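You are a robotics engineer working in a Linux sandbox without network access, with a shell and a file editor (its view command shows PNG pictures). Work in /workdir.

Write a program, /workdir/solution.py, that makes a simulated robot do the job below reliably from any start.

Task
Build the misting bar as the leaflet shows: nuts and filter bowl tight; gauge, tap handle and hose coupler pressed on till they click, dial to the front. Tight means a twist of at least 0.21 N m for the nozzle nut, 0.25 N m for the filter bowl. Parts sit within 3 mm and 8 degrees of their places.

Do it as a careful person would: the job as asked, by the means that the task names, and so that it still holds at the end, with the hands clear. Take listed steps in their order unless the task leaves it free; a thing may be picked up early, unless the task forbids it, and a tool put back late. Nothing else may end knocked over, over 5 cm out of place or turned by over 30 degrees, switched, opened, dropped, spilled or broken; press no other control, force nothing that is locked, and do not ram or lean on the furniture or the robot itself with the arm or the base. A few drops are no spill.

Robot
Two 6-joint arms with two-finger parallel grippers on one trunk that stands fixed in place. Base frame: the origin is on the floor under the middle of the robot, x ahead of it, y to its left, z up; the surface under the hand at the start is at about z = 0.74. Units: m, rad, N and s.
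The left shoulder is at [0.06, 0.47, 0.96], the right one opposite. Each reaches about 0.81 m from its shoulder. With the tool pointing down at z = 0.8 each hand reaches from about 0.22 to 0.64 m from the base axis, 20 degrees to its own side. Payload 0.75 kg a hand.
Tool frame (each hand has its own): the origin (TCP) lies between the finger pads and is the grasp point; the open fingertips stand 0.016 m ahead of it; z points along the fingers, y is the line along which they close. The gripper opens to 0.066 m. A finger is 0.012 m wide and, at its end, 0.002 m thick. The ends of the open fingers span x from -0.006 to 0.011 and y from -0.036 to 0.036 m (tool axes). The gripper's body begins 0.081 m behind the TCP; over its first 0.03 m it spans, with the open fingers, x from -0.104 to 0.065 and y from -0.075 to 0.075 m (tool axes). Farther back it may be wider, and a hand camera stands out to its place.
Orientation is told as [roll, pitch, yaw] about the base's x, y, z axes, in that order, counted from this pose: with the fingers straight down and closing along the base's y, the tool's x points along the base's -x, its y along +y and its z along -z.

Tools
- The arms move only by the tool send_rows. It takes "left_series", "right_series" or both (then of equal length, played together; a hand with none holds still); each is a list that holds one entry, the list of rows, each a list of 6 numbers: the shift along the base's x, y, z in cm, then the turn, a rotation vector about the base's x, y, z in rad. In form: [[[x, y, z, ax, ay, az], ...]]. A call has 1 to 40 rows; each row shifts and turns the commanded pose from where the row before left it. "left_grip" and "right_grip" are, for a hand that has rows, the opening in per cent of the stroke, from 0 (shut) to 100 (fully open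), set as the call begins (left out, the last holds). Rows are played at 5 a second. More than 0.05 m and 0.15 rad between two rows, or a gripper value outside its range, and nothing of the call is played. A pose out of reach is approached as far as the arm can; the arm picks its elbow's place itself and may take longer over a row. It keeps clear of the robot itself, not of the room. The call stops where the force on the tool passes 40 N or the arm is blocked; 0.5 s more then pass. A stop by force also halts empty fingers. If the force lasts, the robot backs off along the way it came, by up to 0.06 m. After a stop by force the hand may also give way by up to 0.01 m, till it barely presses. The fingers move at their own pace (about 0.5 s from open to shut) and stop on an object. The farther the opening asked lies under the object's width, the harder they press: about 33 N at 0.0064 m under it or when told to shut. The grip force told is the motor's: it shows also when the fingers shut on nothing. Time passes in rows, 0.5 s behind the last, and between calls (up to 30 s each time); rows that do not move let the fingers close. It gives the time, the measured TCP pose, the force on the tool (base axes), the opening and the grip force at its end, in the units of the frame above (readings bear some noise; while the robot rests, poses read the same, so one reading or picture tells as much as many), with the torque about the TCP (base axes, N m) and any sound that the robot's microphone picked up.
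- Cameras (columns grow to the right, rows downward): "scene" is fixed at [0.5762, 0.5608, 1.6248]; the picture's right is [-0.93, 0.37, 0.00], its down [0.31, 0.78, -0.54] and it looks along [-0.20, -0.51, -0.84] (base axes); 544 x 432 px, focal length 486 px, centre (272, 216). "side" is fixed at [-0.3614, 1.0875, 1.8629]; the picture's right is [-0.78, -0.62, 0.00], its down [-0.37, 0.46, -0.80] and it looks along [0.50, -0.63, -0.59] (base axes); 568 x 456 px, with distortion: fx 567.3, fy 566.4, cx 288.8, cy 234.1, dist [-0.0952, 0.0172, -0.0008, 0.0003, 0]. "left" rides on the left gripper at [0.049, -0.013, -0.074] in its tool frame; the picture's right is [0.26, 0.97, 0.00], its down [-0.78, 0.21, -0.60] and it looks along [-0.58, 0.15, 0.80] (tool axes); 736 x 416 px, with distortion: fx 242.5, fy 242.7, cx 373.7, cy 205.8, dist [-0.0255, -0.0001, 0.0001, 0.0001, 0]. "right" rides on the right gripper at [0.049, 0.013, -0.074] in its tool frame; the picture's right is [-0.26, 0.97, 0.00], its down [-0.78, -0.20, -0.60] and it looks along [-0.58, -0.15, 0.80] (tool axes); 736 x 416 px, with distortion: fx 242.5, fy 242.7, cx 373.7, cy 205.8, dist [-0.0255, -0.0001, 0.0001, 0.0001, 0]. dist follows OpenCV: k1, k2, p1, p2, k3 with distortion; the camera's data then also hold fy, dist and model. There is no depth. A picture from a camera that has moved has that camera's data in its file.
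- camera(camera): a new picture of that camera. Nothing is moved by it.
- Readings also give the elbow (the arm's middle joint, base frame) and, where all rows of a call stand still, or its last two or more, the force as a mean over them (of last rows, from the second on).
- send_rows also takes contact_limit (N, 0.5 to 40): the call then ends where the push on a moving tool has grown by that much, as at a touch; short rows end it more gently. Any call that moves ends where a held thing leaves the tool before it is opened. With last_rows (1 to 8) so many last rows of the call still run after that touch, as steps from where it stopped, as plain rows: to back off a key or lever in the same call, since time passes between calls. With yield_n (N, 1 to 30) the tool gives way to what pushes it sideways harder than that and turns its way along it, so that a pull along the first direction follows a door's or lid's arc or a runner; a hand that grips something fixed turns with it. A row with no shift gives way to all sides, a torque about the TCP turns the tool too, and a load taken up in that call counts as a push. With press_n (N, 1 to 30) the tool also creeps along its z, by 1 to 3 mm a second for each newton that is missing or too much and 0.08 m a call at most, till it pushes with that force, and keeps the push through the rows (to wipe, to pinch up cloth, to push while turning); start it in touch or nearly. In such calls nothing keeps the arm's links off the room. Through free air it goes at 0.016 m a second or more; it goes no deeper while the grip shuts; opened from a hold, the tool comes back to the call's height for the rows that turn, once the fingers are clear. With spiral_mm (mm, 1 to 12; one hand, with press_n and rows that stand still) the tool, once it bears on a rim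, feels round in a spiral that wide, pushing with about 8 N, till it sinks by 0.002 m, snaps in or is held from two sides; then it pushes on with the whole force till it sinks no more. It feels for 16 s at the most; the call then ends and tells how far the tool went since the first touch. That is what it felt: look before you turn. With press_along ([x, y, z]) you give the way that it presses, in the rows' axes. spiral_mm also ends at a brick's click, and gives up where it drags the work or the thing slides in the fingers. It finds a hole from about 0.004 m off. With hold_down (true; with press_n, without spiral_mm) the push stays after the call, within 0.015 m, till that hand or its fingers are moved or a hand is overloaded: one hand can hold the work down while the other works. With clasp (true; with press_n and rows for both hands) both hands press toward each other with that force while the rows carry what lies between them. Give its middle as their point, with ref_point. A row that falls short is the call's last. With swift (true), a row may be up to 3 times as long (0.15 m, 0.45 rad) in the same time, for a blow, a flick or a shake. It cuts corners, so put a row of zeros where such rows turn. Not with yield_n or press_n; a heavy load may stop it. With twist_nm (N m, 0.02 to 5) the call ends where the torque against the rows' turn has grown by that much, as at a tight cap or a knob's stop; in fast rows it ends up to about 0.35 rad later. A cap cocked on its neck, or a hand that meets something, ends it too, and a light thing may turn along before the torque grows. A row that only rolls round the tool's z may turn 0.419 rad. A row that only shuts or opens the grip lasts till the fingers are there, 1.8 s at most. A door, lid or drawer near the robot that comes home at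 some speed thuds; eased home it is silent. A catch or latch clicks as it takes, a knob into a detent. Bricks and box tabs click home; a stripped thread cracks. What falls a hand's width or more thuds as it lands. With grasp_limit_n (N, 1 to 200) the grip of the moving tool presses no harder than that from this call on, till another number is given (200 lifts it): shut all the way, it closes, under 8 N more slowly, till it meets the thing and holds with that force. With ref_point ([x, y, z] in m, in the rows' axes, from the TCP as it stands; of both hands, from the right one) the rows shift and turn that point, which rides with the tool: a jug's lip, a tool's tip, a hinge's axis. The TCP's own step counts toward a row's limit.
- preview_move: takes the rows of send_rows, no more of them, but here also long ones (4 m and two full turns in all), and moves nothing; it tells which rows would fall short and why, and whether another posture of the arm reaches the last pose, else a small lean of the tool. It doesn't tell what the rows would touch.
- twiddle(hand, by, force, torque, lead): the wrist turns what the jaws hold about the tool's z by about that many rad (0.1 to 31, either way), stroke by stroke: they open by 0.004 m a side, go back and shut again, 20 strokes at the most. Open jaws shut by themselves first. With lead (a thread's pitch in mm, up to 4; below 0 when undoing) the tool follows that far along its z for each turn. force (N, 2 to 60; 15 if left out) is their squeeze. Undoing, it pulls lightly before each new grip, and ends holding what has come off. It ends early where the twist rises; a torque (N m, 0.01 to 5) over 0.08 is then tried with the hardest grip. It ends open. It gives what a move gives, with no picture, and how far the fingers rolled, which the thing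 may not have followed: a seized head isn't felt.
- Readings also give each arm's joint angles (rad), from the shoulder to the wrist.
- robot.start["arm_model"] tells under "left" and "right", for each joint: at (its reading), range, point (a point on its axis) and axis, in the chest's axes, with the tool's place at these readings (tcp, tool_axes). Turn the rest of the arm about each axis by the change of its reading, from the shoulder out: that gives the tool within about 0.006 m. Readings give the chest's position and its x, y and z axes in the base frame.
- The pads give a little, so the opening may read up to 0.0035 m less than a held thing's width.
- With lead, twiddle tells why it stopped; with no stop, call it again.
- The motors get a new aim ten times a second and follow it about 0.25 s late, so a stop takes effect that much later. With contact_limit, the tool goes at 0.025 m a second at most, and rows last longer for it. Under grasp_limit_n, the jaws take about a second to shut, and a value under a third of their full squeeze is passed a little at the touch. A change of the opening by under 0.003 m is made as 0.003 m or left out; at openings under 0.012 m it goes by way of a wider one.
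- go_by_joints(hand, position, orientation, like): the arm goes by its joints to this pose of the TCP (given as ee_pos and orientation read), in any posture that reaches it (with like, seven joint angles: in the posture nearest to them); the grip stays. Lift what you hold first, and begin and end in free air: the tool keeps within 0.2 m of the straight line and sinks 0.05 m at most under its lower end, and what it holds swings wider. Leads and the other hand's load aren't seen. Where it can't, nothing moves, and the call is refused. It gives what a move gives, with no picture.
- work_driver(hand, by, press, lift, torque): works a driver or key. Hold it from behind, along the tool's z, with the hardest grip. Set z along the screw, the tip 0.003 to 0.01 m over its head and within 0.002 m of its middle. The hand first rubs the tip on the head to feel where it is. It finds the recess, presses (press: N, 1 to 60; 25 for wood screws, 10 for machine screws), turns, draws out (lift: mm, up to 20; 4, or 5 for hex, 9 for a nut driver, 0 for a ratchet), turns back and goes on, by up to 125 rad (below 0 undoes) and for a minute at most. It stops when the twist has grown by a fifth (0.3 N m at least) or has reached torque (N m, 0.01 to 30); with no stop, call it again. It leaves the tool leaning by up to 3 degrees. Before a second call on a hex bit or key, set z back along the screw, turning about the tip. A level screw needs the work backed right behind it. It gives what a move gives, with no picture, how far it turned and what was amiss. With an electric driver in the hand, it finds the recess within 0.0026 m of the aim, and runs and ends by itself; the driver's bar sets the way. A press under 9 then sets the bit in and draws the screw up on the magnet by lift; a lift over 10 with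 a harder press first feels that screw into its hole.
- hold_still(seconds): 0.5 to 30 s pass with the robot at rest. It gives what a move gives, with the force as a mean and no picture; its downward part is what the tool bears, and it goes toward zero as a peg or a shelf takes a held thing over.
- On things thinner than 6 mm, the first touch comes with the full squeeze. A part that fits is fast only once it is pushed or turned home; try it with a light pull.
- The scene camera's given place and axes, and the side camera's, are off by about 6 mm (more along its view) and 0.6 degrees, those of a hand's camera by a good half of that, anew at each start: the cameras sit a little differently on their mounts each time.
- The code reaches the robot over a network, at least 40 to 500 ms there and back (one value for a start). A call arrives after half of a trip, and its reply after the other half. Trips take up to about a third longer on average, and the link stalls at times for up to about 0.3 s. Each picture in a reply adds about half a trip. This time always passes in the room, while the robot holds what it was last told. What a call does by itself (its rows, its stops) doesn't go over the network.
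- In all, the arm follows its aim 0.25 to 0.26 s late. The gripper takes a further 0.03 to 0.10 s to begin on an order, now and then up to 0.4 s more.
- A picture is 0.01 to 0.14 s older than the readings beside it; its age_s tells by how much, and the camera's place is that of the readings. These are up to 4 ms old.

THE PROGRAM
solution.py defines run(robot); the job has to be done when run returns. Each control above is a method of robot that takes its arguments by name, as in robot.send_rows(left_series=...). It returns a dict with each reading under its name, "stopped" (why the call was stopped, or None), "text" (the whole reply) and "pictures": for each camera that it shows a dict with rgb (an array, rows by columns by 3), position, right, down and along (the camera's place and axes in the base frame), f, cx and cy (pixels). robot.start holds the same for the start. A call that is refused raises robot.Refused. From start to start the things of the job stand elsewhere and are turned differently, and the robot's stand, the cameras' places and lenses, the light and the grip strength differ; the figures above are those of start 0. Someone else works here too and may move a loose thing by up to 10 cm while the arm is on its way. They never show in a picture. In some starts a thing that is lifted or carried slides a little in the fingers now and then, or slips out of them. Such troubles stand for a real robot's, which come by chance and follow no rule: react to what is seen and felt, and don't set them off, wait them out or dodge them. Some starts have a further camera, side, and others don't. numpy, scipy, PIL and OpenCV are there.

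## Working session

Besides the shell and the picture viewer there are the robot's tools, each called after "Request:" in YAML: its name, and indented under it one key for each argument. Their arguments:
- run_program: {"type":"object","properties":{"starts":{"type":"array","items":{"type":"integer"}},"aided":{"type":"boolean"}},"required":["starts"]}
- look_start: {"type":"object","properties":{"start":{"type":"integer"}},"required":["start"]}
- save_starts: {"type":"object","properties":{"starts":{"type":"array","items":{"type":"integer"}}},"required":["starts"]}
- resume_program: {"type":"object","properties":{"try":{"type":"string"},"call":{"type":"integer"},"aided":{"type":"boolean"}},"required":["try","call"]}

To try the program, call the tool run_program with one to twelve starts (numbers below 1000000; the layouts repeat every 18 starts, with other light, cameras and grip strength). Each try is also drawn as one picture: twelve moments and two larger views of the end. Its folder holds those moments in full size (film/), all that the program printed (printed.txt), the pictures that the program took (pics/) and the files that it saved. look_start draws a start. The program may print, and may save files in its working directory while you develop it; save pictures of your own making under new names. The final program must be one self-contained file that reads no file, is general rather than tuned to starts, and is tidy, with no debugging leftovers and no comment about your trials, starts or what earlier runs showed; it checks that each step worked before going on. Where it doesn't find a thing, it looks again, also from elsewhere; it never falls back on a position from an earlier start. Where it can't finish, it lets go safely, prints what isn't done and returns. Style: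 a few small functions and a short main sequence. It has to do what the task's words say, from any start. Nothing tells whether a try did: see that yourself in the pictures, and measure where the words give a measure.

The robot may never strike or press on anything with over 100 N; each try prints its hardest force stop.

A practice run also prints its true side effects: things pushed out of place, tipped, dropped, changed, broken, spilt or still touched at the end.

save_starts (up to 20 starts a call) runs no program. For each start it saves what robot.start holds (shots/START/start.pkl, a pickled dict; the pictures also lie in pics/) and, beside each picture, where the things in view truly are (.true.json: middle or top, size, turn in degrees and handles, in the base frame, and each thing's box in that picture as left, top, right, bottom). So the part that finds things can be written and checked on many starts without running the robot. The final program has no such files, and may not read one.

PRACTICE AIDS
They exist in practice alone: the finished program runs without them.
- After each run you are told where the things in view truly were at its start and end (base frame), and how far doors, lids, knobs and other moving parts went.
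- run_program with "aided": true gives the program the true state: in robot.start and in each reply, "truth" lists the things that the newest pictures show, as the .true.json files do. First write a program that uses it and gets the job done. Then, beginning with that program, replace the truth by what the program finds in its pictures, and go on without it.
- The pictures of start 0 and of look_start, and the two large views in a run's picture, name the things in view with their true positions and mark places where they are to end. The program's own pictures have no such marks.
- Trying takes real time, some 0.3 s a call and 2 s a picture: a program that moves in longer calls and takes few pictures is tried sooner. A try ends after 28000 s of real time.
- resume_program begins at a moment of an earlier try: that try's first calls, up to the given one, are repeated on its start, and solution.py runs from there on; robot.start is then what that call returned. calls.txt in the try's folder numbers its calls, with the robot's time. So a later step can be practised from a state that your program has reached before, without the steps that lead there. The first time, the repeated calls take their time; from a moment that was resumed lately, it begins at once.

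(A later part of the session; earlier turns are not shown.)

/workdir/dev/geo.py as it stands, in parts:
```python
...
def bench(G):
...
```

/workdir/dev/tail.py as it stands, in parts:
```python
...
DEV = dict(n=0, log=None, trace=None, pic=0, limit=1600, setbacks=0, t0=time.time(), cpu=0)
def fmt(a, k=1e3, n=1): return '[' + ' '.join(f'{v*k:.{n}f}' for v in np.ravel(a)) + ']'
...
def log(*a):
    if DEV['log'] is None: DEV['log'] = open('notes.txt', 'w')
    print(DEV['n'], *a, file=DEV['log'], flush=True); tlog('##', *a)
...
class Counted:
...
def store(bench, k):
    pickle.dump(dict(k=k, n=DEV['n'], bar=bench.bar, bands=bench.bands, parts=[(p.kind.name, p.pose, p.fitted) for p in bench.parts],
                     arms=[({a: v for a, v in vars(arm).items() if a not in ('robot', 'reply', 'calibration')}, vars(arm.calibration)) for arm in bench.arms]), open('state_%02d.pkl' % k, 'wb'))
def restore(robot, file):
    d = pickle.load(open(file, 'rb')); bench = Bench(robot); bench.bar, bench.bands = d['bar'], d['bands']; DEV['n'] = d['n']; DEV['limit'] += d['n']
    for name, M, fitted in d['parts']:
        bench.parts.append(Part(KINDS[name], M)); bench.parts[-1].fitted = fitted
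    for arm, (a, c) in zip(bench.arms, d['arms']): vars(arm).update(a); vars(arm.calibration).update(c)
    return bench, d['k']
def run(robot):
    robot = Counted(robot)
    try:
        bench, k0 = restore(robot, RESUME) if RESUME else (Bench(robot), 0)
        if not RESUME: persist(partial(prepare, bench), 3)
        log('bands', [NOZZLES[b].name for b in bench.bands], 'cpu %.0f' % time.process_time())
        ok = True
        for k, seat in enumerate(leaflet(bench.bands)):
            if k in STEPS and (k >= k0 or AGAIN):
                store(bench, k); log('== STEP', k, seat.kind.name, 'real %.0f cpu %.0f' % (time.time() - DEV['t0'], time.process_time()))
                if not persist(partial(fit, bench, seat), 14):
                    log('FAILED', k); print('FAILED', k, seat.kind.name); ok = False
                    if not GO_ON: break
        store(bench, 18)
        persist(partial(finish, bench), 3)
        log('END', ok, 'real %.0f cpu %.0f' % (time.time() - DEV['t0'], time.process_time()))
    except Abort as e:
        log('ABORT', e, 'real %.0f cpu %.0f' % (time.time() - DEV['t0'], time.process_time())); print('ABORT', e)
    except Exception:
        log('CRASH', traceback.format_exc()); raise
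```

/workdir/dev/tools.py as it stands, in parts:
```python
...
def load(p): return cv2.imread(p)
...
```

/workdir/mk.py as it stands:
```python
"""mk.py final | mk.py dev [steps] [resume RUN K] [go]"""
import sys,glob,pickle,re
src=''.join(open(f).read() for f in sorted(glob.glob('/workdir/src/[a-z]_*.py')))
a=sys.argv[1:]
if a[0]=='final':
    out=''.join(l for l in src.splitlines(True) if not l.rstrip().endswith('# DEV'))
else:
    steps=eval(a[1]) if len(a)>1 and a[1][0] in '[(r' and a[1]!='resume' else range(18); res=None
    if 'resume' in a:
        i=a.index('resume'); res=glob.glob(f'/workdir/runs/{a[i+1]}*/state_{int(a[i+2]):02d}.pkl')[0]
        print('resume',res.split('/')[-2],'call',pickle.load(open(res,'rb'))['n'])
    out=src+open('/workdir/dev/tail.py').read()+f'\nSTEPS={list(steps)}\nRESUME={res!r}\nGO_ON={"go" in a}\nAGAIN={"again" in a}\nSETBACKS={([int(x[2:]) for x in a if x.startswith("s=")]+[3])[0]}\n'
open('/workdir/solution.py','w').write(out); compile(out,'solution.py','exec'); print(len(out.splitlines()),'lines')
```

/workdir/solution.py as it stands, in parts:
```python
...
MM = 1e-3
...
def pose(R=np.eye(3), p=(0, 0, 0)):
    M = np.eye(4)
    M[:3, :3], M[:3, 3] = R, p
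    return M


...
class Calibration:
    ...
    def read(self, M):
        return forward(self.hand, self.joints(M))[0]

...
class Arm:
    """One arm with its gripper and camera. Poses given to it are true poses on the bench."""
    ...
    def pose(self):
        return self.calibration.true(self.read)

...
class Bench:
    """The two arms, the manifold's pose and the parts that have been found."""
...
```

```bash
cd /workdir; python - <<'E'
p='dev/tail.py'; s=open(p).read()
s=s.replace("""def restore(robot, file):
    d = pickle.load(open(file, 'rb')); bench = Bench(robot);""","""def restore(robot, file):
    robot.start = dict(robot.start, pictures=pickle.load(open('/workdir/shots/4/start.pkl', 'rb'))['pictures'])
    d = pickle.load(open(file, 'rb')); bench = Bench(robot); [setattr(a, 'cast', np.ones(3)) for a in bench.arms];""")
s=s.replace("""def run(robot):
    robot = Counted(robot)
""","""CHAOS = 0
_attempt = Arm.attempt
def chaotic(self, *poses, **kw):
    if CHAOS and self.taken_at is not None and len(poses) > 3 and self.width > 2 * MM and DEV['drops'] < 1 and DEV['rng'].random() < CHAOS:
        k = DEV['rng'].integers(1, len(poses) + 1); DEV['drops'] += 1
        _attempt(self, *poses[:k]); _attempt(self, opening=self.width + 0.012, rest=2); _attempt(self, opening=0, rest=2)
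        log('DROP at', fmt(self.pose[:3, 3])); self.reply = dict(self.reply, stopped='dropped on purpose'); return False
    return _attempt(self, *poses, **kw)
Arm.attempt = chaotic
def run(robot):
    robot = Counted(robot); DEV['rng'] = np.random.default_rng(int(abs(robot.start['left_ee_pos'][0] * 1e4 + robot.start['right_ee_pos'][1] * 1e7)))
""")
s=s.replace("store(bench, k); log('== STEP'","DEV['drops'] = 0; store(bench, k); log('== STEP'")
open(p,'w').write(s)
p='mk.py'; s=open(p).read()
s=s.replace("""\\nSETBACKS=""","""\\nCHAOS={([float(x[2:]) for x in a if x.startswith("c=")]+[0])[0]}\\nSETBACKS=""")
open(p,'w').write(s)
E
grep -n "limit" dev/tail.py | head -3; python mk.py dev "[0,1,4,5,8,12,13,14,15,16,17]" go s=60 c=0.8; tail -6 solution.py
```

```text
6:DEV = dict(n=0, log=None, trace=None, pic=0, limit=1600, setbacks=0, t0=time.time(), cpu=0)
45:            if DEV['n'] > DEV['limit']: raise Abort('call limit')
57:    d = pickle.load(open(file, 'rb')); bench = Bench(robot); [setattr(a, 'cast', np.ones(3)) for a in bench.arms]; bench.bar, bench.bands = d['bar'], d['bands']; DEV['n'] = d['n']; DEV['limit'] += d['n']
1933 lines
STEPS=[0, 1, 4, 5, 8, 12, 13, 14, 15, 16, 17]
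RESUME=None
GO_ON=True
AGAIN=False
CHAOS=0.8
SETBACKS=60
```

```bash
cd /workdir; python - <<'E'
p='dev/tail.py'; s=open(p).read()
s=s.replace("limit=1600","limit=2200, hidden=[]")
s=s.replace("DEV['drops'] += 1\n","DEV['drops'] += 1; b = DEV['bench']; DEV['hidden'] = [p for p in b.parts if p is not b.in_doubt]\n")
s=s.replace("Arm.attempt = chaotic\n","Arm.attempt = chaotic\n_loose = Bench.loose\nBench.loose = lambda self, kind: [p for p in _loose(self, kind) if p not in DEV['hidden']]\n")
s=s.replace("DEV['drops'] = 0; store","DEV.update(drops=0, hidden=[], bench=bench); store")
open(p,'w').write(s)
E
python mk.py dev "[0,1,4,5,8,12,13,14,15,16,17]" go s=60 c=0.8
```

```text
1935 lines
```

Request:
run_program:
  starts: [1006,1030,1051,1018,1034,1010]

```text
start 1006: the program ran to its end; ended at 2566 s after 1258 calls; force stops 0; side effects: none; picture: runs/036_start1006/film.png
truly, at the start (base frame, m): misting manifold middle [0.495, -0.03, 0.78], turned -90.0 degrees; tip strainer middle [0.37, 0.255, 0.765], turned -90.0 degrees; misting nozzle middle [0.355, 0.288, 0.759], turned 4.0 degrees; tip strainer middle [0.598, 0.404, 0.762], turned 35.0 degrees; misting nozzle middle [0.546, 0.464, 0.748], turned 48.0 degrees; tip strainer middle [0.313, 0.33, 0.762], turned 67.0 degrees; misting nozzle middle [0.315, 0.234, 0.76], turned 170.0 degrees; tip strainer middle [0.47, 0.29, 0.762], turned -178.0 degrees; misting nozzle middle [0.59, 0.364, 0.76], turned 158.0 degrees; sealing ring middle [0.465, -0.33, 0.759], turned -90.0 degrees; filter screen middle [0.491, -0.492, 0.767], turned -140.0 degrees; nozzle nut middle [0.435, 0.367, 0.761], turned 73.0 degrees; nozzle nut middle [0.406, 0.208, 0.761], turned -125.0 degrees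; nozzle nut middle [0.367, 0.368, 0.761], turned 127.0 degrees; nozzle nut middle [0.502, 0.401, 0.761], turned 67.0 degrees; filter bowl middle [0.325, -0.328, 0.776], turned -178.0 degrees
truly, at the end (base frame, m): misting manifold middle [0.494, -0.03, 0.78], turned -90.0 degrees; tip strainer middle [0.37, 0.255, 0.765], turned -90.0 degrees; misting nozzle middle [0.355, 0.288, 0.759], turned 4.0 degrees; tip strainer middle [0.494, 0.125, 0.803], turned -10.0 degrees; misting nozzle middle [0.494, 0.125, 0.823], turned -8.0 degrees; tip strainer middle [0.494, 0.182, 0.803], turned 65.0 degrees; misting nozzle middle [0.493, 0.182, 0.823], turned 174.0 degrees; tip strainer middle [0.47, 0.29, 0.762], turned -178.0 degrees; misting nozzle middle [0.561, 0.378, 0.756], turned 41.0 degrees; sealing ring middle [0.494, -0.065, 0.796], turned -86.0 degrees; filter screen middle [0.659, -0.371, 0.753], turned 175.0 degrees; nozzle nut middle [0.494, 0.182, 0.811], turned 63.0 degrees; nozzle nut middle [0.406, 0.208, 0.761], turned -125.0 degrees; nozzle nut middle [0.367, 0.368, 0.761], turned 127.0 degrees; nozzle nut middle [0.502, 0.401, 0.761], turned 67.0 degrees; filter bowl middle [0.494, -0.065, 0.826], turned 149.0 degrees
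the left arm was stopped: dropped on purpose
the orange nozzle is not where it was seen
the orange nozzle is not where it was seen
the orange nozzle is not where it was seen
the orange nozzle is not where it was seen
the orange nozzle is not where it was seen
the orange nozzle is not where it was seen
the orange nozzle is not where it was seen
the orange nozzle is not where it was seen
the blue nozzle is not where it was seen
the left arm was stopped: dropped on purpose
the left arm was stopped: dropped on purpose
the right arm was stopped: dropped on purpose
the right arm was stopped: dropped on purpose
no filter screen is to be seen
no filter screen is to be seen
no filter screen is to be seen
no filter screen is to be seen
no filter screen is to be seen
no filter screen is to be seen
no filter screen is to be seen
no filter screen is to be seen
no filter screen is to be seen
no filter screen is to be seen
no filter screen is to be seen
no filter screen is to be seen
no filter screen is to be seen
FAILED 13 filter screen
the right arm was stopped: dropped on purpose
the right arm was stopped: dropped on purpose
no grasp gets at the hose coupler
the hose coupler cannot be reached
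the hose coupler cannot be reached
the hose coupler cannot be reached
the hose coupler cannot be reached
the hose coupler cannot be reached
the hose coupler cannot be reached
the hose coupler cannot be reached
the hose coupler cannot be reached
the hose coupler cannot be reached
the hose coupler cannot be reached
the hose coupler cannot be reached
the hose coupler cannot be reached
FAILED 17 hose coupler

start 1030: the program ran to its end; ended at 2472 s after 1184 calls; force stops 0; side effects: none; picture: runs/036_start1030/film.png
truly, at the start (base frame, m): misting manifold middle [0.445, -0.03, 0.78], turned -90.0 degrees; tip strainer middle [0.31, 0.409, 0.762], turned 147.0 degrees; misting nozzle middle [0.269, 0.406, 0.76], turned 122.0 degrees; tip strainer middle [0.296, 0.283, 0.762], turned -10.0 degrees; misting nozzle middle [0.276, 0.359, 0.76], turned 93.0 degrees; tip strainer middle [0.296, 0.33, 0.762], turned -10.0 degrees; misting nozzle middle [0.535, 0.313, 0.76], turned -36.0 degrees; tip strainer middle [0.329, 0.223, 0.762], turned 79.0 degrees; misting nozzle middle [0.536, 0.203, 0.76], turned -18.0 degrees; sealing ring middle [0.415, -0.33, 0.759], turned -90.0 degrees; filter screen middle [0.454, -0.396, 0.775], turned -80.0 degrees; nozzle nut middle [0.273, 0.212, 0.761], turned 58.0 degrees; nozzle nut middle [0.38, 0.372, 0.761], turned -90.0 degrees; nozzle nut middle [0.44, 0.372, 0.761], turned -90.0 degrees; nozzle nut middle [0.5, 0.372, 0.761], turned -90.0 degrees; filter bowl middle [0.318, -0.261, 0.776], turned -177.0 degrees
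truly, at the end (base frame, m): misting manifold middle [0.445, -0.031, 0.78], turned -90.0 degrees; tip strainer middle [0.445, 0.123, 0.803], turned 159.0 degrees; misting nozzle middle [0.446, 0.181, 0.823], turned 143.0 degrees; tip strainer middle [0.296, 0.283, 0.762], turned -10.0 degrees; misting nozzle middle [0.445, 0.123, 0.823], turned 121.0 degrees; tip strainer middle [0.445, 0.181, 0.803], turned -7.0 degrees; misting nozzle middle [0.535, 0.313, 0.76], turned -36.0 degrees; tip strainer middle [0.311, 0.204, 0.756], turned -73.0 degrees; misting nozzle middle [0.536, 0.203, 0.76], turned -19.0 degrees; sealing ring middle [0.442, -0.124, 0.796], turned -29.0 degrees; filter screen middle [0.445, -0.065, 0.821], turned -49.0 degrees; nozzle nut middle [0.273, 0.212, 0.761], turned 58.0 degrees; nozzle nut middle [0.38, 0.372, 0.761], turned -90.0 degrees; nozzle nut middle [0.358, 0.225, 0.761], turned -145.0 degrees; nozzle nut middle [0.5, 0.372, 0.761], turned -90.0 degrees; filter bowl middle [0.445, -0.066, 0.826], turned -177.0 degrees
the left arm was stopped: dropped on purpose
the left arm was stopped: dropped on purpose
the left arm was stopped: dropped on purpose
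the left arm was stopped: dropped on purpose
the nozzle nut does not go in
the nozzle nut does not go in
the nozzle nut does not sit in its place
no grasp gets at the nozzle nut
no grasp gets at the nozzle nut
the nozzle nut cannot be reached
the nozzle nut cannot be reached
the nozzle nut cannot be reached
the nozzle nut cannot be reached
the nozzle nut cannot be reached
the nozzle nut cannot be reached
the nozzle nut cannot be reached
the nozzle nut cannot be reached
FAILED 8 nozzle nut
the right arm was stopped: dropped on purpose
the sealing ring is not where it was seen
the sealing ring is not where it was seen
the sealing ring is not where it was seen
the sealing ring is not where it was seen
the sealing ring is not where it was seen
the sealing ring is not where it was seen
no grasp gets at the sealing ring
the sealing ring is not where it was seen
the sealing ring is not where it was seen
the sealing ring cannot be reached
the sealing ring is not where it was seen
the sealing ring is not where it was seen
the sealing ring is not where it was seen
FAILED 12 sealing ring
the right arm was stopped: dropped on purpose
the right arm was stopped: dropped on purpose

start 1051: the program ran to its end; ended at 3088 s after 1447 calls; force stops 0; side effects: mist lever on the floor; picture: runs/036_start1051/film.png
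truly, at the start (base frame, m): misting manifold middle [0.495, 0.02, 0.78], turned -90.0 degrees; tip strainer middle [0.48, 0.401, 0.762], turned -153.0 degrees; misting nozzle middle [0.321, 0.253, 0.76], turned -92.0 degrees; tip strainer middle [0.321, 0.458, 0.762], turned 46.0 degrees; misting nozzle middle [0.49, 0.362, 0.764], turned -90.0 degrees; tip strainer middle [0.312, 0.314, 0.762], turned -33.0 degrees; misting nozzle middle [0.533, 0.391, 0.76], turned -148.0 degrees; tip strainer middle [0.599, 0.311, 0.762], turned -69.0 degrees; misting nozzle middle [0.6, 0.364, 0.76], turned -5.0 degrees; sealing ring middle [0.465, -0.28, 0.759], turned -90.0 degrees; filter screen middle [0.473, -0.414, 0.775], turned -78.0 degrees; nozzle nut middle [0.374, 0.391, 0.761], turned 56.0 degrees; nozzle nut middle [0.43, 0.422, 0.761], turned -90.0 degrees; nozzle nut middle [0.364, 0.444, 0.761], turned -5.0 degrees; nozzle nut middle [0.554, 0.447, 0.761], turned 77.0 degrees; filter bowl middle [0.555, -0.28, 0.776], turned -90.0 degrees
truly, at the end (base frame, m): misting manifold middle [0.494, 0.02, 0.78], turned -90.0 degrees; tip strainer middle [0.494, 0.233, 0.803], turned -167.0 degrees; misting nozzle middle [0.493, 0.233, 0.823], turned -112.0 degrees; tip strainer middle [0.32, 0.458, 0.762], turned 46.0 degrees; misting nozzle middle [0.494, 0.174, 0.823], turned -145.0 degrees; tip strainer middle [0.311, 0.314, 0.762], turned -33.0 degrees; misting nozzle middle [0.532, 0.391, 0.76], turned -148.0 degrees; tip strainer middle [0.494, 0.174, 0.803], turned -84.0 degrees; misting nozzle middle [0.599, 0.364, 0.76], turned -5.0 degrees; sealing ring middle [0.494, -0.014, 0.796], turned -44.0 degrees; filter screen middle [0.493, -0.015, 0.821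], turned 166.0 degrees; nozzle nut middle [0.373, 0.391, 0.761], turned 56.0 degrees; nozzle nut middle [0.493, 0.232, 0.811], turned -12.0 degrees; nozzle nut middle [0.363, 0.444, 0.761], turned -5.0 degrees; nozzle nut middle [0.553, 0.447, 0.761], turned 77.0 degrees; filter bowl middle [0.651, -0.095, 0.765], turned 111.0 degrees
the left arm was stopped: dropped on purpose
the left arm was stopped: dropped on purpose
the left arm was stopped: dropped on purpose
the left arm was stopped: dropped on purpose
the left arm was stopped: dropped on purpose
the nozzle nut is not where it was seen
the right arm was stopped: dropped on purpose
the right arm was stopped: dropped on purpose
no filter bowl is to be seen
no filter bowl is to be seen
no filter bowl is to be seen
no filter bowl is to be seen
no filter bowl is to be seen
no filter bowl is to be seen
no filter bowl is to be seen
no filter bowl is to be seen
no filter bowl is to be seen
no filter bowl is to be seen
no filter bowl is to be seen
no filter bowl is to be seen
no filter bowl is to be seen
FAILED 14 filter bowl
the right arm was stopped: dropped on purpose
the right arm was stopped: dropped on purpose
no tap handle is to be seen
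no tap handle is to be seen
no tap handle is to be seen
no tap handle is to be seen
no tap handle is to be seen
no tap handle is to be seen
no tap handle is to be seen
no tap handle is to be seen
no tap handle is to be seen
no tap handle is to be seen
no tap handle is to be seen
no tap handle is to be seen
no tap handle is to be seen
FAILED 16 tap handle
the right arm was stopped: dropped on purpose

start 1018: the program ran to its end; ended at 2656 s after 1223 calls; force stops 0; side effects: mist lever on the floor; picture: runs/036_start1018/film.png
truly, at the start (base frame, m): misting manifold middle [0.495, -0.03, 0.78], turned -90.0 degrees; tip strainer middle [0.318, 0.202, 0.762], turned 168.0 degrees; misting nozzle middle [0.586, 0.389, 0.76], turned 152.0 degrees; tip strainer middle [0.365, 0.288, 0.761], turned 123.0 degrees; misting nozzle middle [0.357, 0.35, 0.76], turned -164.0 degrees; tip strainer middle [0.538, 0.365, 0.762], turned -70.0 degrees; misting nozzle middle [0.581, 0.276, 0.76], turned -131.0 degrees; tip strainer middle [0.418, 0.38, 0.762], turned -166.0 degrees; misting nozzle middle [0.491, 0.312, 0.764], turned 111.0 degrees; sealing ring middle [0.465, -0.33, 0.759], turned -90.0 degrees; filter screen middle [0.527, -0.396, 0.775], turned -62.0 degrees; nozzle nut middle [0.359, 0.404, 0.761], turned -171.0 degrees; nozzle nut middle [0.303, 0.259, 0.761], turned -106.0 degrees; nozzle nut middle [0.305, 0.362, 0.761], turned -13.0 degrees; nozzle nut middle [0.465, 0.39, 0.761], turned 54.0 degrees; filter bowl middle [0.322, -0.276, 0.776], turned -108.0 degrees
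truly, at the end (base frame, m): misting manifold middle [0.494, -0.03, 0.78], turned -90.0 degrees; tip strainer middle [0.345, 0.129, 0.756], turned -167.0 degrees; misting nozzle middle [0.494, 0.182, 0.823], turned 174.0 degrees; tip strainer middle [0.364, 0.285, 0.76], turned 116.0 degrees; misting nozzle middle [0.493, 0.124, 0.823], turned 142.0 degrees; tip strainer middle [0.494, 0.182, 0.803], turned 20.0 degrees; misting nozzle middle [0.581, 0.276, 0.76], turned -131.0 degrees; tip strainer middle [0.494, 0.124, 0.803], turned 94.0 degrees; misting nozzle middle [0.49, 0.312, 0.764], turned 111.0 degrees; sealing ring middle [0.494, -0.064, 0.796], turned 170.0 degrees; filter screen middle [0.662, -0.195, 0.753], turned 10.0 degrees; nozzle nut middle [0.359, 0.404, 0.761], turned -171.0 degrees; nozzle nut middle [0.303, 0.259, 0.761], turned -106.0 degrees; nozzle nut middle [0.305, 0.362, 0.761], turned -13.0 degrees; nozzle nut middle [0.494, 0.182, 0.811], turned 24.0 degrees; filter bowl middle [0.494, -0.065, 0.826], turned -102.0 degrees
the left arm was stopped: dropped on purpose
no grasp gets at the tip strainer
no grasp gets at the tip strainer
no grasp gets at the tip strainer
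the tip strainer is not where it was seen
the tip strainer is not where it was seen
the left arm was stopped: dropped on purpose
the left arm was stopped: dropped on purpose
the left arm was stopped: dropped on purpose
the left arm was stopped: dropped on purpose
the right arm was stopped: dropped on purpose
the right arm was stopped: dropped on purpose
no grasp gets at the filter screen
no grasp gets at the filter screen
the filter screen is not where it was seen
the filter screen cannot be reached
the filter screen cannot be reached
the filter screen cannot be reached
the filter screen cannot be reached
the filter screen cannot be reached
the filter screen cannot be reached
the filter screen cannot be reached
the filter screen cannot be reached
the filter screen cannot be reached
the filter screen cannot be reached
FAILED 13 filter screen
the right arm was stopped: dropped on purpose
the right arm was stopped: dropped on purpose
the right arm was stopped: dropped on purpose
no tap handle is to be seen
no tap handle is to be seen
no tap handle is to be seen
no tap handle is to be seen
no tap handle is to be seen
no tap handle is to be seen
no tap handle is to be seen
no tap handle is to be seen
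no tap handle is to be seen
no tap handle is to be seen
no tap handle is to be seen
no tap handle is to be seen
no tap handle is to be seen
FAILED 16 tap handle
the right arm was stopped: dropped on purpose
the hose coupler is not where it was seen

start 1034: the program ran to its end; ended at 3166 s after 1849 calls; force stops 0; side effects: none; picture: runs/036_start1034/film.png
truly, at the start (base frame, m): misting manifold middle [0.495, 0.07, 0.78], turned -90.0 degrees; tip strainer middle [0.328, 0.378, 0.756], turned 70.0 degrees; misting nozzle middle [0.437, 0.459, 0.76], turned 144.0 degrees; tip strainer middle [0.402, 0.385, 0.762], turned -56.0 degrees; misting nozzle middle [0.501, 0.388, 0.76], turned 143.0 degrees; tip strainer middle [0.305, 0.387, 0.762], turned 101.0 degrees; misting nozzle middle [0.425, 0.504, 0.76], turned -97.0 degrees; tip strainer middle [0.308, 0.462, 0.762], turned 58.0 degrees; misting nozzle middle [0.59, 0.38, 0.76], turned -5.0 degrees; sealing ring middle [0.465, -0.23, 0.759], turned -90.0 degrees; filter screen middle [0.573, -0.353, 0.775], turned -91.0 degrees; nozzle nut middle [0.315, 0.509, 0.761], turned 109.0 degrees; nozzle nut middle [0.499, 0.468, 0.761], turned -148.0 degrees; nozzle nut middle [0.405, 0.301, 0.761], turned 1.0 degrees; nozzle nut middle [0.55, 0.472, 0.761], turned -90.0 degrees; filter bowl middle [0.555, -0.23, 0.776], turned -90.0 degrees
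truly, at the end (base frame, m): misting manifold middle [0.494, 0.07, 0.78], turned -90.0 degrees; tip strainer middle [0.328, 0.378, 0.756], turned 70.0 degrees; misting nozzle middle [0.437, 0.459, 0.76], turned 144.0 degrees; tip strainer middle [0.402, 0.385, 0.762], turned -56.0 degrees; misting nozzle middle [0.494, 0.224, 0.823], turned -71.0 degrees; tip strainer middle [0.494, 0.282, 0.803], turned 91.0 degrees; misting nozzle middle [0.494, 0.282, 0.823], turned 173.0 degrees; tip strainer middle [0.494, 0.224, 0.803], turned 28.0 degrees; misting nozzle middle [0.59, 0.38, 0.76], turned -4.0 degrees; sealing ring middle [0.495, 0.035, 0.796], turned -35.0 degrees; filter screen middle [0.494, 0.035, 0.821], turned 40.0 degrees; nozzle nut middle [0.315, 0.509, 0.761], turned 109.0 degrees; nozzle nut middle [0.494, 0.282, 0.811], turned -75.0 degrees; nozzle nut middle [0.405, 0.301, 0.761], turned 1.0 degrees; nozzle nut middle [0.55, 0.472, 0.761], turned -90.0 degrees; filter bowl middle [0.494, 0.035, 0.826], turned -53.0 degrees
the left arm was stopped: dropped on purpose
the left arm was stopped: dropped on purpose
the left arm was stopped: dropped on purpose
the left arm was stopped: dropped on purpose
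the nozzle nut does not go in
the nozzle nut does not go in
the nozzle nut does not go in
the nozzle nut has turned in the hand
the nozzle nut has turned in the hand
the nozzle nut does not go in
the nozzle nut does not go in
the nozzle nut does not go in
the nozzle nut does not go in
the nozzle nut did not stay as it was set down
the right arm was stopped: dropped on purpose
the right arm was stopped: dropped on purpose
the right arm was stopped: dropped on purpose
the right arm was stopped: stopped in row 14 (right hand): the held thing left the tool; the commanded pose is now the measured one
no grasp gets at the gauge
the gauge cannot be reached
the gauge cannot be reached
the gauge cannot be reached
the gauge cannot be reached
the gauge cannot be reached
the gauge cannot be reached
the gauge cannot be reached
the gauge cannot be reached
the gauge cannot be reached
the gauge cannot be reached
FAILED 15 gauge
the right arm was stopped: dropped on purpose
the right arm was stopped: dropped on purpose

start 1010: the program ran to its end; ended at 2339 s after 997 calls; force stops 0; side effects: none; picture: runs/036_start1010/film.png
truly, at the start (base frame, m): misting manifold middle [0.495, -0.08, 0.78], turned -90.0 degrees; tip strainer middle [0.346, 0.163, 0.762], turned -74.0 degrees; misting nozzle middle [0.324, 0.311, 0.76], turned 91.0 degrees; tip strainer middle [0.512, 0.241, 0.762], turned 154.0 degrees; misting nozzle middle [0.6, 0.232, 0.76], turned 37.0 degrees; tip strainer middle [0.596, 0.184, 0.762], turned -159.0 degrees; misting nozzle middle [0.319, 0.27, 0.76], turned -158.0 degrees; tip strainer middle [0.473, 0.238, 0.76], turned 67.0 degrees; misting nozzle middle [0.519, 0.298, 0.756], turned 173.0 degrees; sealing ring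 middle [0.465, -0.38, 0.759], turned -90.0 degrees; filter screen middle [0.52, -0.542, 0.767], turned 62.0 degrees; nozzle nut middle [0.315, 0.21, 0.761], turned -162.0 degrees; nozzle nut middle [0.434, 0.313, 0.761], turned 25.0 degrees; nozzle nut middle [0.49, 0.322, 0.761], turned -90.0 degrees; nozzle nut middle [0.599, 0.292, 0.761], turned 12.0 degrees; filter bowl middle [0.324, -0.367, 0.776], turned 178.0 degrees
truly, at the end (base frame, m): misting manifold middle [0.494, -0.08, 0.78], turned -90.0 degrees; tip strainer middle [0.494, 0.132, 0.803], turned -57.0 degrees; misting nozzle middle [0.493, 0.132, 0.823], turned 16.0 degrees; tip strainer middle [0.494, 0.075, 0.803], turned -41.0 degrees; misting nozzle middle [0.66, 0.208, 0.749], turned -58.0 degrees; tip strainer middle [0.596, 0.184, 0.762], turned -159.0 degrees; misting nozzle middle [0.319, 0.27, 0.76], turned -158.0 degrees; tip strainer middle [0.473, 0.234, 0.759], turned 64.0 degrees; misting nozzle middle [0.519, 0.298, 0.757], turned 173.0 degrees; sealing ring middle [0.495, -0.114, 0.796], turned -94.0 degrees; filter screen middle [0.494, -0.115, 0.821], turned 141.0 degrees; nozzle nut middle [0.494, 0.132, 0.811], turned -175.0 degrees; nozzle nut middle [0.423, 0.317, 0.761], turned 20.0 degrees; nozzle nut middle [0.49, 0.322, 0.761], turned -90.0 degrees; nozzle nut middle [0.599, 0.292, 0.761], turned 12.0 degrees; filter bowl middle [0.494, -0.115, 0.826], turned 69.0 degrees
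the left arm was stopped: dropped on purpose
the left arm was stopped: dropped on purpose
the left arm was stopped: dropped on purpose
no grasp gets at the blue nozzle
the blue nozzle cannot be reached
the blue nozzle cannot be reached
the blue nozzle cannot be reached
the blue nozzle cannot be reached
the blue nozzle cannot be reached
the blue nozzle cannot be reached
the blue nozzle cannot be reached
the blue nozzle cannot be reached
the blue nozzle cannot be reached
the blue nozzle cannot be reached
the blue nozzle cannot be reached
the blue nozzle cannot be reached
FAILED 5 blue nozzle
the right arm was stopped: dropped on purpose
the right arm was stopped: dropped on purpose
the right arm was stopped: dropped on purpose
the right arm was stopped: dropped on purpose
the right arm was stopped: dropped on purpose
the right arm was stopped: dropped on purpose
```

```bash
cd /workdir; for s in 1006 1030; do echo == $s; grep -v "sighted\|in hand\|sunk\|turned\|STEP\|^22 found\|survey" runs/036_start$s/notes.txt | cut -c1-150 | awk '{k=$0; sub(/^[0-9]+ /,"",k); if(k!=p) print; p=k}' ; done
```

```text
== 1006
22 bands ['orange nozzle', 'blue nozzle', 'orange nozzle', 'blue nozzle'] cpu 76
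22 tip strainer direct left cost 0.0 lean 0 w [18.9] [-181.9 360.1 0.0] tilt 0 dir -31 yaw -30 -> [0.0 211.8 42.0] tilt 0 dir 0 yaw -30
45 tip strainer direct left cost 0.0 lean 0 w [18.9] [103.6 434.4 0.0] tilt 0 dir -157 yaw -0 -> [-0.4 153.9 42.0] tilt 0 dir 60 yaw -45
70 orange nozzle direct left cost 0.0 lean 0 w [12.9] [-180.1 263.9 0.0] tilt 0 dir -42 yaw -45 -> [-0.3 212.3 62.6] tilt 0 dir 41 yaw -30
84 DROP at [-76.2 231.4 169.1]
84 SETBACK the left arm was stopped: dropped on purpose
95 found orange nozzle 102 [-83.1 218.5 11.4] tilt 104 dir -122 yaw 58
95 orange nozzle direct left cost 5.1 lean 64 w [12.9] [-83.1 218.5 11.4] tilt 104 dir -122 yaw -122 -> [0.1 212.2 62.6] tilt 0 dir 62 yaw 45
98 SETBACK the orange nozzle is not where it was seen
109 found orange nozzle 91 [-83.3 218.3 11.6] tilt 104 dir -121 yaw 59
109 orange nozzle direct left cost 5.4 lean 64 w [12.9] [-83.3 218.3 11.6] tilt 104 dir -121 yaw 59 -> [-0.1 212.0 62.6] tilt 0 dir 61 yaw -135
111 SETBACK the orange nozzle is not where it was seen
122 found orange nozzle 102 [-83.5 218.5 11.3] tilt 103 dir -120 yaw 60
122 orange nozzle direct left cost 5.4 lean 57 w [12.9] [-83.5 218.5 11.3] tilt 103 dir -120 yaw 60 -> [-0.2 212.2 62.6] tilt 0 dir 58 yaw -135
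124 SETBACK the orange nozzle is not where it was seen
135 found orange nozzle 95 [-83.4 218.5 11.8] tilt 105 dir -121 yaw 59
135 orange nozzle direct left cost 5.9 lean 64 w [12.9] [-83.4 218.5 11.8] tilt 105 dir -121 yaw 59 -> [-0.1 211.7 62.6] tilt 0 dir 59 yaw -135
137 SETBACK the orange nozzle is not where it was seen
148 found orange nozzle 98 [-83.5 218.4 11.3] tilt 103 dir -121 yaw 59
148 orange nozzle direct left cost 5.4 lean 64 w [12.9] [-83.5 218.4 11.3] tilt 103 dir -121 yaw -121 -> [-0.3 212.0 62.6] tilt 0 dir 58 yaw 45
151 SETBACK the orange nozzle is not where it was seen
162 found orange nozzle 92 [-83.4 218.1 11.5] tilt 104 dir -121 yaw 59
162 orange nozzle direct left cost 5.8 lean 57 w [12.9] [-83.4 218.1 11.5] tilt 104 dir -121 yaw 59 -> [-0.2 211.5 62.6] tilt 0 dir 58 yaw -135
164 SETBACK the orange nozzle is not where it was seen
175 found orange nozzle 91 [-83.4 218.5 11.4] tilt 104 dir -122 yaw 58
175 orange nozzle direct left cost 6.1 lean 64 w [12.9] [-83.4 218.5 11.4] tilt 104 dir -122 yaw -122 -> [-0.2 212.0 62.6] tilt 0 dir 60 yaw 45
178 SETBACK the orange nozzle is not where it was seen
189 found orange nozzle 100 [-83.6 218.6 11.6] tilt 105 dir -121 yaw 59
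189 orange nozzle direct left cost 6.4 lean 64 w [12.9] [-83.6 218.6 11.6] tilt 105 dir -121 yaw 59 -> [-0.4 212.1 62.6] tilt 0 dir 58 yaw -135
191 SETBACK the orange nozzle is not where it was seen
206 found orange nozzle 135 [-78.1 229.2 19.3] tilt 0 dir 50 yaw 0
206 orange nozzle direct left cost 0.1 lean 12 w [12.9] [-78.1 229.2 19.3] tilt 0 dir 50 yaw -30 -> [-0.4 212.2 62.6] tilt 0 dir 55 yaw -30
226 blue nozzle direct left cost 0.1 lean 12 w [12.9] [95.1 393.7 0.0] tilt 0 dir -92 yaw -15 -> [-0.2 154.1 62.6] tilt 0 dir 57 yaw -45
228 SETBACK the blue nozzle is not where it was seen
235 found blue nozzle 190 [53.5 410.1 11.6] tilt 105 dir -24 yaw 156
235 blue nozzle direct left cost 7.4 lean 64 w [12.9] [44.5 504.5 3.4] tilt 101 dir -55 yaw 125 -> [0.0 154.1 62.6] tilt 0 dir 55 yaw -150
246 DROP at [38.8 397.4 170.1]
246 SETBACK the left arm was stopped: dropped on purpose
253 found blue nozzle 170 [47.8 426.7 1.6] tilt 39 dir -121 yaw 59
253 blue nozzle direct left cost 3.8 lean 24 w [12.9] [47.8 426.7 1.6] tilt 39 dir -121 yaw -121 -> [0.0 154.1 62.6] tilt 0 dir 55 yaw -30
273 nozzle nut direct left cost 0.0 lean 0 w [31.0] [-59.7 397.1 0.0] tilt 0 dir -153 yaw -15 -> [-0.0 212.1 55.5] tilt 0 dir 70 yaw -30
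286 DROP at [-22.2 288.3 171.0]
286 SETBACK the left arm was stopped: dropped on purpose
293 found nozzle nut 479 [-25.2 289.9 22.8] tilt 0 dir -117 yaw -0
293 nozzle nut direct left cost 0.2 lean 12 w [31.0] [-25.2 289.9 22.8] tilt 0 dir -117 yaw -45 -> [0.0 212.2 55.5] tilt 0 dir 68 yaw -30
322 screw left lean 0 yaws 1.36 -3.46
377 sealing ring direct right cost 0.3 lean 12 w [4.0] [-29.9 -300.0 9.4] tilt 1 dir 172 yaw 6 -> [-1.8 -34.9 64.3] tilt 0 dir 67 yaw 60
389 DROP at [-30.1 -247.5 170.1]
389 SETBACK the right arm was stopped: dropped on purpose
396 found sealing ring 712 [-26.2 -271.2 7.4] tilt 17 dir 61 yaw -119
396 sealing ring direct right cost 0.7 lean 24 w [4.0] [-26.2 -271.2 7.4] tilt 17 dir 61 yaw 47 -> [-0.7 -34.8 64.3] tilt 0 dir 63 yaw 45
412 filter screen direct right cost 0.2 lean 12 w [25.0] [-3.9 -462.7 -7.5] tilt 0 dir 10 yaw -0 -> [-0.6 -34.7 46.8] tilt 0 dir 66 yaw 45
426 DROP at [-0.0 -233.1 169.1]
426 SETBACK the right arm was stopped: dropped on purpose
466 SETBACK no filter screen is to be seen
874 FAILED 13
874 filter bowl direct right cost 0.3 lean 12 w [46.2] [-169.5 -298.0 0.0] tilt 0 dir -26 yaw 60 -> [-0.6 -34.1 57.5] tilt 0 dir -46 yaw 45
906 screw right lean 12 yaws 1.99 -0.52
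1004 gauge direct right cost 1.7 lean 24 w [41.4] [-30.2 -385.1 3.8] tilt 0 dir -162 yaw -0 -> [-0.5 -105.2 44.0] tilt 0 dir -68 yaw 0
1045 tap handle detour right cost 9.3 lean 103 w [43.3] [-125.2 -241.8 9.6] tilt 101 dir 31 yaw 31 -> [-162.0 -161.6 8.4] tilt 98 dir 80 yaw 80
1066 tap handle detour right cost 6.2 lean 64 w [43.3] [-161.6 -160.7 9.0] tilt 99 dir 80 yaw 80 -> [-160.5 -147.2 1.5] tilt 14 dir -80 yaw -80
1078 DROP at [-161.5 -140.5 171.2]
1078 SETBACK the right arm was stopped: dropped on purpose
1085 found tap handle 582 [-175.6 -61.4 10.1] tilt 99 dir -80 yaw -81
1085 tap handle detour right cost 8.0 lean 57 w [43.3] [-175.6 -61.4 10.1] tilt 99 dir -80 yaw 99 -> [-160.5 -147.2 1.5] tilt 14 dir -80 yaw 100
1103 tap handle direct right cost 0.1 lean 0 w [9.5] [-160.6 -147.1 0.0] tilt 0 dir 153 yaw -81 -> [-0.5 -160.9 50.5] tilt 0 dir -72 yaw -0
1151 hose coupler direct right cost 2.7 lean 42 w [28.0] [-93.7 -387.6 14.2] tilt 87 dir -100 yaw -100 -> [-0.2 -215.1 46.0] tilt 0 dir -70 yaw 135
1163 DROP at [-0.4 -225.2 169.4]
1163 SETBACK the right arm was stopped: dropped on purpose
1170 found hose coupler 339 [162.0 -293.2 6.7] tilt 89 dir 56 yaw -124
1170 SETBACK no grasp gets at the hose coupler
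1177 found hose coupler 330 [161.7 -293.4 6.8] tilt 90 dir 55 yaw -125
1177 SETBACK the hose coupler cannot be reached
1184 found hose coupler 338 [161.8 -293.3 6.9] tilt 90 dir 54 yaw -126
1184 SETBACK the hose coupler cannot be reached
1191 found hose coupler 336 [161.8 -293.5 6.9] tilt 90 dir 55 yaw -125
1191 SETBACK the hose coupler cannot be reached
1198 found hose coupler 340 [161.5 -293.5 7.3] tilt 91 dir 54 yaw -126
1198 SETBACK the hose coupler cannot be reached
1205 found hose coupler 333 [161.7 -293.6 7.5] tilt 92 dir 54 yaw -126
1205 SETBACK the hose coupler cannot be reached
1212 found hose coupler 344 [161.8 -293.7 7.5] tilt 92 dir 54 yaw -126
1212 SETBACK the hose coupler cannot be reached
1219 found hose coupler 319 [161.7 -293.6 7.5] tilt 92 dir 55 yaw -125
1219 SETBACK the hose coupler cannot be reached
1226 found hose coupler 338 [161.7 -293.4 7.1] tilt 91 dir 55 yaw -125
1226 SETBACK the hose coupler cannot be reached
1233 found hose coupler 324 [162.3 -293.6 7.0] tilt 91 dir 54 yaw -126
1233 SETBACK the hose coupler cannot be reached
1240 found hose coupler 339 [161.6 -293.7 7.3] tilt 91 dir 55 yaw -125
1240 SETBACK the hose coupler cannot be reached
1247 found hose coupler 349 [161.9 -293.5 6.9] tilt 90 dir 55 yaw -125
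1247 SETBACK the hose coupler cannot be reached
1254 found hose coupler 334 [162.1 -293.8 7.3] tilt 91 dir 55 yaw -125
1254 SETBACK the hose coupler cannot be reached
1254 FAILED 17
1258 END False real 2007 cpu 514
== 1030
26 found nozzle nut 765 [55.5 402.3 0.0] tilt 0 dir 177 yaw -0
26 found nozzle nut 641 [-4.8 402.2 0.0] tilt 0 dir 158 yaw -0
26 found nozzle nut 610 [-172.4 241.8 0.0] tilt 0 dir -26 yaw 0
26 found sealing ring 603 [-29.9 -300.1 9.7] tilt 0 dir -93 yaw 0
26 found tap handle 560 [-110.2 -313.0 8.3] tilt 97 dir -83 yaw -83
26 found gauge 560 [-30.2 -385.2 3.8] tilt 0 dir 178 yaw -0
26 found nozzle nut 439 [-64.8 402.1 0.0] tilt 0 dir -150 yaw -0
26 found filter screen 373 [9.2 -366.2 0.0] tilt 0 dir 54 yaw -1
26 found tip strainer 227 [-149.0 312.9 0.0] tilt 0 dir -61 yaw 0
26 found tip strainer 199 [-149.0 360.0 0.0] tilt 0 dir -19 yaw 0
26 found tip strainer 197 [-135.1 439.2 0.0] tilt 0 dir -53 yaw 0
26 found orange nozzle 195 [-176.1 436.1 0.0] tilt 0 dir -9 yaw 0
26 found filter bowl 188 [-127.2 -231.3 0.0] tilt 0 dir -90 yaw 0
26 found tip strainer 175 [-116.0 252.8 0.0] tilt 0 dir -14 yaw 0
26 found blue nozzle 160 [91.3 232.9 0.0] tilt 0 dir -167 yaw -0
26 found blue nozzle 152 [-169.0 389.2 0.0] tilt 0 dir -10 yaw -0
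26 found hose coupler 128 [-114.8 -380.2 0.0] tilt 0 dir 83 yaw -0
26 found orange nozzle 126 [90.5 343.0 0.0] tilt 0 dir -125 yaw -0
26 bands ['orange nozzle', 'blue nozzle', 'orange nozzle', 'blue nozzle'] cpu 84
26 tip strainer direct left cost 0.0 lean 0 w [18.9] [-149.0 360.0 0.0] tilt 0 dir -19 yaw -30 -> [0.7 212.0 42.0] tilt 0 dir 17 yaw -30
51 tip strainer direct left cost 0.0 lean 0 w [18.9] [-135.1 439.2 0.0] tilt 0 dir -53 yaw -15 -> [-0.1 154.0 42.0] tilt 0 dir 60 yaw -45
62 DROP at [-110.7 389.4 169.0]
62 SETBACK the left arm was stopped: dropped on purpose
69 found tip strainer 209 [-113.1 391.4 0.0] tilt 0 dir -164 yaw 0
69 tip strainer direct left cost 0.2 lean 12 w [18.9] [-113.1 391.4 0.0] tilt 0 dir -164 yaw -15 -> [-0.6 154.3 42.0] tilt 0 dir 60 yaw 0
93 orange nozzle direct left cost 0.1 lean 12 w [12.9] [-176.1 436.1 0.0] tilt 0 dir -9 yaw -15 -> [-0.4 212.1 62.6] tilt 0 dir 37 yaw -30
107 DROP at [-172.7 434.3 171.3]
107 SETBACK the left arm was stopped: dropped on purpose
114 found orange nozzle 170 [-177.6 435.7 0.0] tilt 0 dir -122 yaw 0
114 orange nozzle direct left cost 0.6 lean 24 w [12.9] [-177.6 435.7 0.0] tilt 0 dir -122 yaw -15 -> [-1.3 212.6 62.6] tilt 0 dir 37 yaw 0
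132 blue nozzle direct left cost 0.1 lean 0 w [12.9] [-169.0 389.2 0.0] tilt 0 dir -10 yaw -30 -> [-0.3 154.2 62.6] tilt 0 dir 18 yaw -45
143 DROP at [-142.6 351.4 170.1]
143 SETBACK the left arm was stopped: dropped on purpose
150 found blue nozzle 175 [-143.7 353.5 10.2] tilt 0 dir -128 yaw -0
150 blue nozzle direct left cost 0.2 lean 12 w [12.9] [-143.7 353.5 10.2] tilt 0 dir -128 yaw -30 -> [-0.8 153.9 62.6] tilt 0 dir 20 yaw 0
169 nozzle nut direct left cost 0.0 lean 0 w [31.0] [-4.8 402.2 0.0] tilt 0 dir 158 yaw -15 -> [-0.3 212.2 55.5] tilt 0 dir 20 yaw -30
180 DROP at [1.0 319.5 170.6]
180 SETBACK the left arm was stopped: dropped on purpose
191 found nozzle nut 199 [-0.5 306.7 15.7] tilt 87 dir 91 yaw -89
191 nozzle nut direct left cost 3.0 lean 50 w [31.0] [-0.5 306.7 15.7] tilt 87 dir 91 yaw 91 -> [-0.9 213.2 55.5] tilt 0 dir 19 yaw -120
298 SETBACK the nozzle nut does not go in
329 found nozzle nut 264 [1.2 321.8 0.0] tilt 0 dir -64 yaw 0
329 nozzle nut direct left cost 2.0 lean 12 w [31.0] [1.2 321.8 0.0] tilt 0 dir -64 yaw 90 -> [0.0 211.9 55.5] tilt 0 dir -7 yaw -30
415 SETBACK the nozzle nut does not go in
446 found nozzle nut 279 [3.6 323.6 0.0] tilt 0 dir -105 yaw -0
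446 nozzle nut direct left cost 2.6 lean 12 w [31.0] [3.6 323.6 0.0] tilt 0 dir -105 yaw -90 -> [0.9 211.3 55.5] tilt 0 dir -47 yaw -45
570 SECOND LOOK
574 SETBACK the nozzle nut does not sit in its place
581 found nozzle nut 386 [-91.8 250.0 25.4] tilt 180 dir 97 yaw -0
581 SETBACK no grasp gets at the nozzle nut
588 found nozzle nut 246 [-92.4 250.2 25.4] tilt 180 dir 28 yaw -0
588 push cost 31.9 left [-112.8 220.5 17.2] tilt 146 dir 90 yaw -90 [12.0 12.0 0.0]
594 SETBACK no grasp gets at the nozzle nut
601 found nozzle nut 268 [-87.6 254.7 25.4] tilt 180 dir 37 yaw -0
601 SETBACK the nozzle nut cannot be reached
608 found nozzle nut 259 [-87.6 254.7 25.4] tilt 180 dir -2 yaw -0
608 SETBACK the nozzle nut cannot be reached
615 found nozzle nut 258 [-87.6 254.7 25.4] tilt 180 dir 147 yaw -0
615 SETBACK the nozzle nut cannot be reached
622 found nozzle nut 258 [-87.7 254.6 25.4] tilt 180 dir 34 yaw -0
622 SETBACK the nozzle nut cannot be reached
629 found nozzle nut 256 [-87.7 254.7 25.4] tilt 180 dir -123 yaw -0
629 SETBACK the nozzle nut cannot be reached
636 found nozzle nut 257 [-87.5 254.6 25.4] tilt 180 dir 13 yaw -0
636 SETBACK the nozzle nut cannot be reached
643 found nozzle nut 271 [-87.7 254.7 25.4] tilt 180 dir 7 yaw -0
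643 SETBACK the nozzle nut cannot be reached
650 found nozzle nut 271 [-87.6 254.6 25.4] tilt 180 dir 22 yaw -0
650 SETBACK the nozzle nut cannot be reached
650 FAILED 8
657 found nozzle nut 264 [-87.5 254.6 25.4] tilt 180 dir -23 yaw -0
657 sealing ring direct right cost 0.0 lean 0 w [4.0] [-29.9 -300.1 9.7] tilt 0 dir -93 yaw 0 -> [0.1 -35.1 64.3] tilt 0 dir -56 yaw 75
670 DROP at [-22.2 -75.7 169.3]
670 SETBACK the right arm was stopped: dropped on purpose
693 found sealing ring 173 [30.7 -80.4 15.7] tilt 24 dir 117 yaw -63
693 sealing ring direct right cost 0.6 lean 24 w [4.0] [30.7 -80.4 15.7] tilt 24 dir 117 yaw 103 -> [-0.5 -34.7 64.3] tilt 0 dir -57 yaw 45
695 SETBACK the sealing ring is not where it was seen
718 found sealing ring 185 [30.9 -79.7 16.2] tilt 23 dir 115 yaw -65
718 found sealing ring 113 [41.8 -81.5 9.4] tilt 0 dir 84 yaw 1
718 sealing ring direct right cost 1.1 lean 24 w [4.0] [30.9 -79.7 16.2] tilt 23 dir 115 yaw -79 -> [-0.4 -34.6 64.3] tilt 0 dir -60 yaw 135
720 SETBACK the sealing ring is not where it was seen
727 sealing ring direct right cost 0.1 lean 12 w [4.0] [41.8 -81.5 9.4] tilt 0 dir 84 yaw 46 -> [-0.2 -35.3 64.3] tilt 0 dir -57 yaw 45
729 SETBACK the sealing ring is not where it was seen
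752 found sealing ring 202 [25.7 -81.1 20.3] tilt 23 dir 114 yaw -66
752 found sealing ring 97 [40.5 -81.6 9.9] tilt 0 dir 94 yaw 2
752 sealing ring direct right cost 1.1 lean 34 w [4.0] [25.7 -81.1 20.3] tilt 23 dir 114 yaw 100 -> [-0.3 -34.8 64.3] tilt 0 dir -63 yaw 60
754 SETBACK the sealing ring is not where it was seen
761 sealing ring direct right cost 0.3 lean 0 w [4.0] [40.5 -81.6 9.9] tilt 0 dir 94 yaw 47 -> [-0.7 -35.3 64.3] tilt 0 dir -63 yaw 15
763 SETBACK the sealing ring is not where it was seen
786 found sealing ring 180 [31.0 -79.5 15.7] tilt 22 dir 116 yaw -64
786 sealing ring direct right cost 1.3 lean 34 w [4.0] [31.0 -79.5 15.7] tilt 22 dir 116 yaw -64 -> [-0.7 -34.8 64.3] tilt 0 dir -64 yaw 135
788 SETBACK the sealing ring is not where it was seen
795 found sealing ring 61 [8.0 -90.1 13.2] tilt 32 dir 173 yaw -7
795 SETBACK no grasp gets at the sealing ring
818 found sealing ring 191 [25.6 -80.5 20.2] tilt 24 dir 113 yaw -67
818 found sealing ring 101 [36.7 -83.0 13.4] tilt 0 dir 101 yaw 1
818 sealing ring direct right cost 1.6 lean 24 w [4.0] [25.6 -80.5 20.2] tilt 24 dir 113 yaw 100 -> [-0.3 -34.7 64.3] tilt 0 dir -63 yaw 45
820 SETBACK the sealing ring is not where it was seen
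827 sealing ring direct right cost 0.6 lean 12 w [4.0] [36.7 -83.0 13.4] tilt 0 dir 101 yaw -89 -> [-0.4 -35.3 64.3] tilt 0 dir -63 yaw 120
829 SETBACK the sealing ring is not where it was seen
836 found sealing ring 58 [7.2 -89.0 12.9] tilt 31 dir 176 yaw -4
836 SETBACK the sealing ring cannot be reached
859 found sealing ring 186 [25.1 -80.3 20.5] tilt 25 dir 113 yaw -67
859 sealing ring direct right cost 1.6 lean 42 w [4.0] [25.1 -80.3 20.5] tilt 25 dir 113 yaw -67 -> [-0.3 -34.8 64.3] tilt 0 dir -62 yaw 150
861 SETBACK the sealing ring is not where it was seen
884 found sealing ring 202 [26.0 -80.6 20.4] tilt 23 dir 112 yaw -68
884 found sealing ring 109 [37.0 -83.0 13.4] tilt 0 dir 83 yaw -1
884 sealing ring direct right cost 1.9 lean 24 w [4.0] [26.0 -80.6 20.4] tilt 23 dir 112 yaw 98 -> [-0.3 -34.5 64.3] tilt 0 dir -62 yaw 45
886 SETBACK the sealing ring is not where it was seen
893 sealing ring direct right cost 0.8 lean 12 w [4.0] [37.0 -83.0 13.4] tilt 0 dir 83 yaw -31 -> [-0.4 -35.3 64.3] tilt 0 dir -62 yaw 45
895 SETBACK the sealing ring is not where it was seen
895 FAILED 12
902 found sealing ring 62 [7.2 -88.8 12.9] tilt 31 dir 178 yaw -2
902 filter screen direct right cost 0.1 lean 12 w [25.0] [9.2 -366.2 0.0] tilt 0 dir 54 yaw 14 -> [-0.1 -35.3 46.8] tilt 0 dir -60 yaw 45
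926 filter bowl direct right cost 0.1 lean 12 w [46.2] [-127.2 -231.3 0.0] tilt 0 dir -90 yaw 45 -> [0.2 -35.0 57.5] tilt 0 dir -60 yaw 45
960 screw right lean 0 yaws 2.83 -1.99
1011 gauge direct right cost 2.0 lean 0 w [41.4] [-30.2 -385.2 3.8] tilt 0 dir 178 yaw -0 -> [-0.3 -105.3 44.0] tilt 0 dir -62 yaw -0
1023 DROP at [-26.5 -385.9 171.4]
1023 SETBACK the right arm was stopped: dropped on purpose
1030 found gauge 659 [-30.5 -385.4 4.2] tilt 0 dir -163 yaw 1
1030 gauge direct right cost 2.2 lean 12 w [41.4] [-30.5 -385.4 4.2] tilt 0 dir -163 yaw 1 -> [-0.3 -105.3 44.0] tilt 0 dir -62 yaw -0
1066 tap handle detour right cost 6.8 lean 57 w [43.3] [-110.2 -313.0 8.3] tilt 97 dir -83 yaw 97 -> [-159.5 -147.2 1.5] tilt 14 dir -100 yaw 80
1077 DROP at [-115.5 -303.8 170.4]
1077 SETBACK the right arm was stopped: dropped on purpose
1084 found tap handle 630 [-125.5 -286.8 8.5] tilt 97 dir -86 yaw -86
1084 tap handle detour right cost 7.1 lean 57 w [43.3] [-125.5 -286.8 8.5] tilt 97 dir -86 yaw -86 -> [-157.8 -151.9 1.5] tilt 14 dir 140 yaw 140
1106 tap handle direct right cost 0.1 lean 0 w [9.5] [-156.3 -153.6 0.3] tilt 2 dir 153 yaw -41 -> [0.7 -159.8 50.5] tilt 0 dir -64 yaw 0
1143 hose coupler direct right cost 0.0 lean 0 w [28.0] [-114.8 -380.2 0.0] tilt 0 dir 83 yaw 15 -> [-0.2 -215.1 46.0] tilt 0 dir -64 yaw 45
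1184 END False real 2054 cpu 544
```

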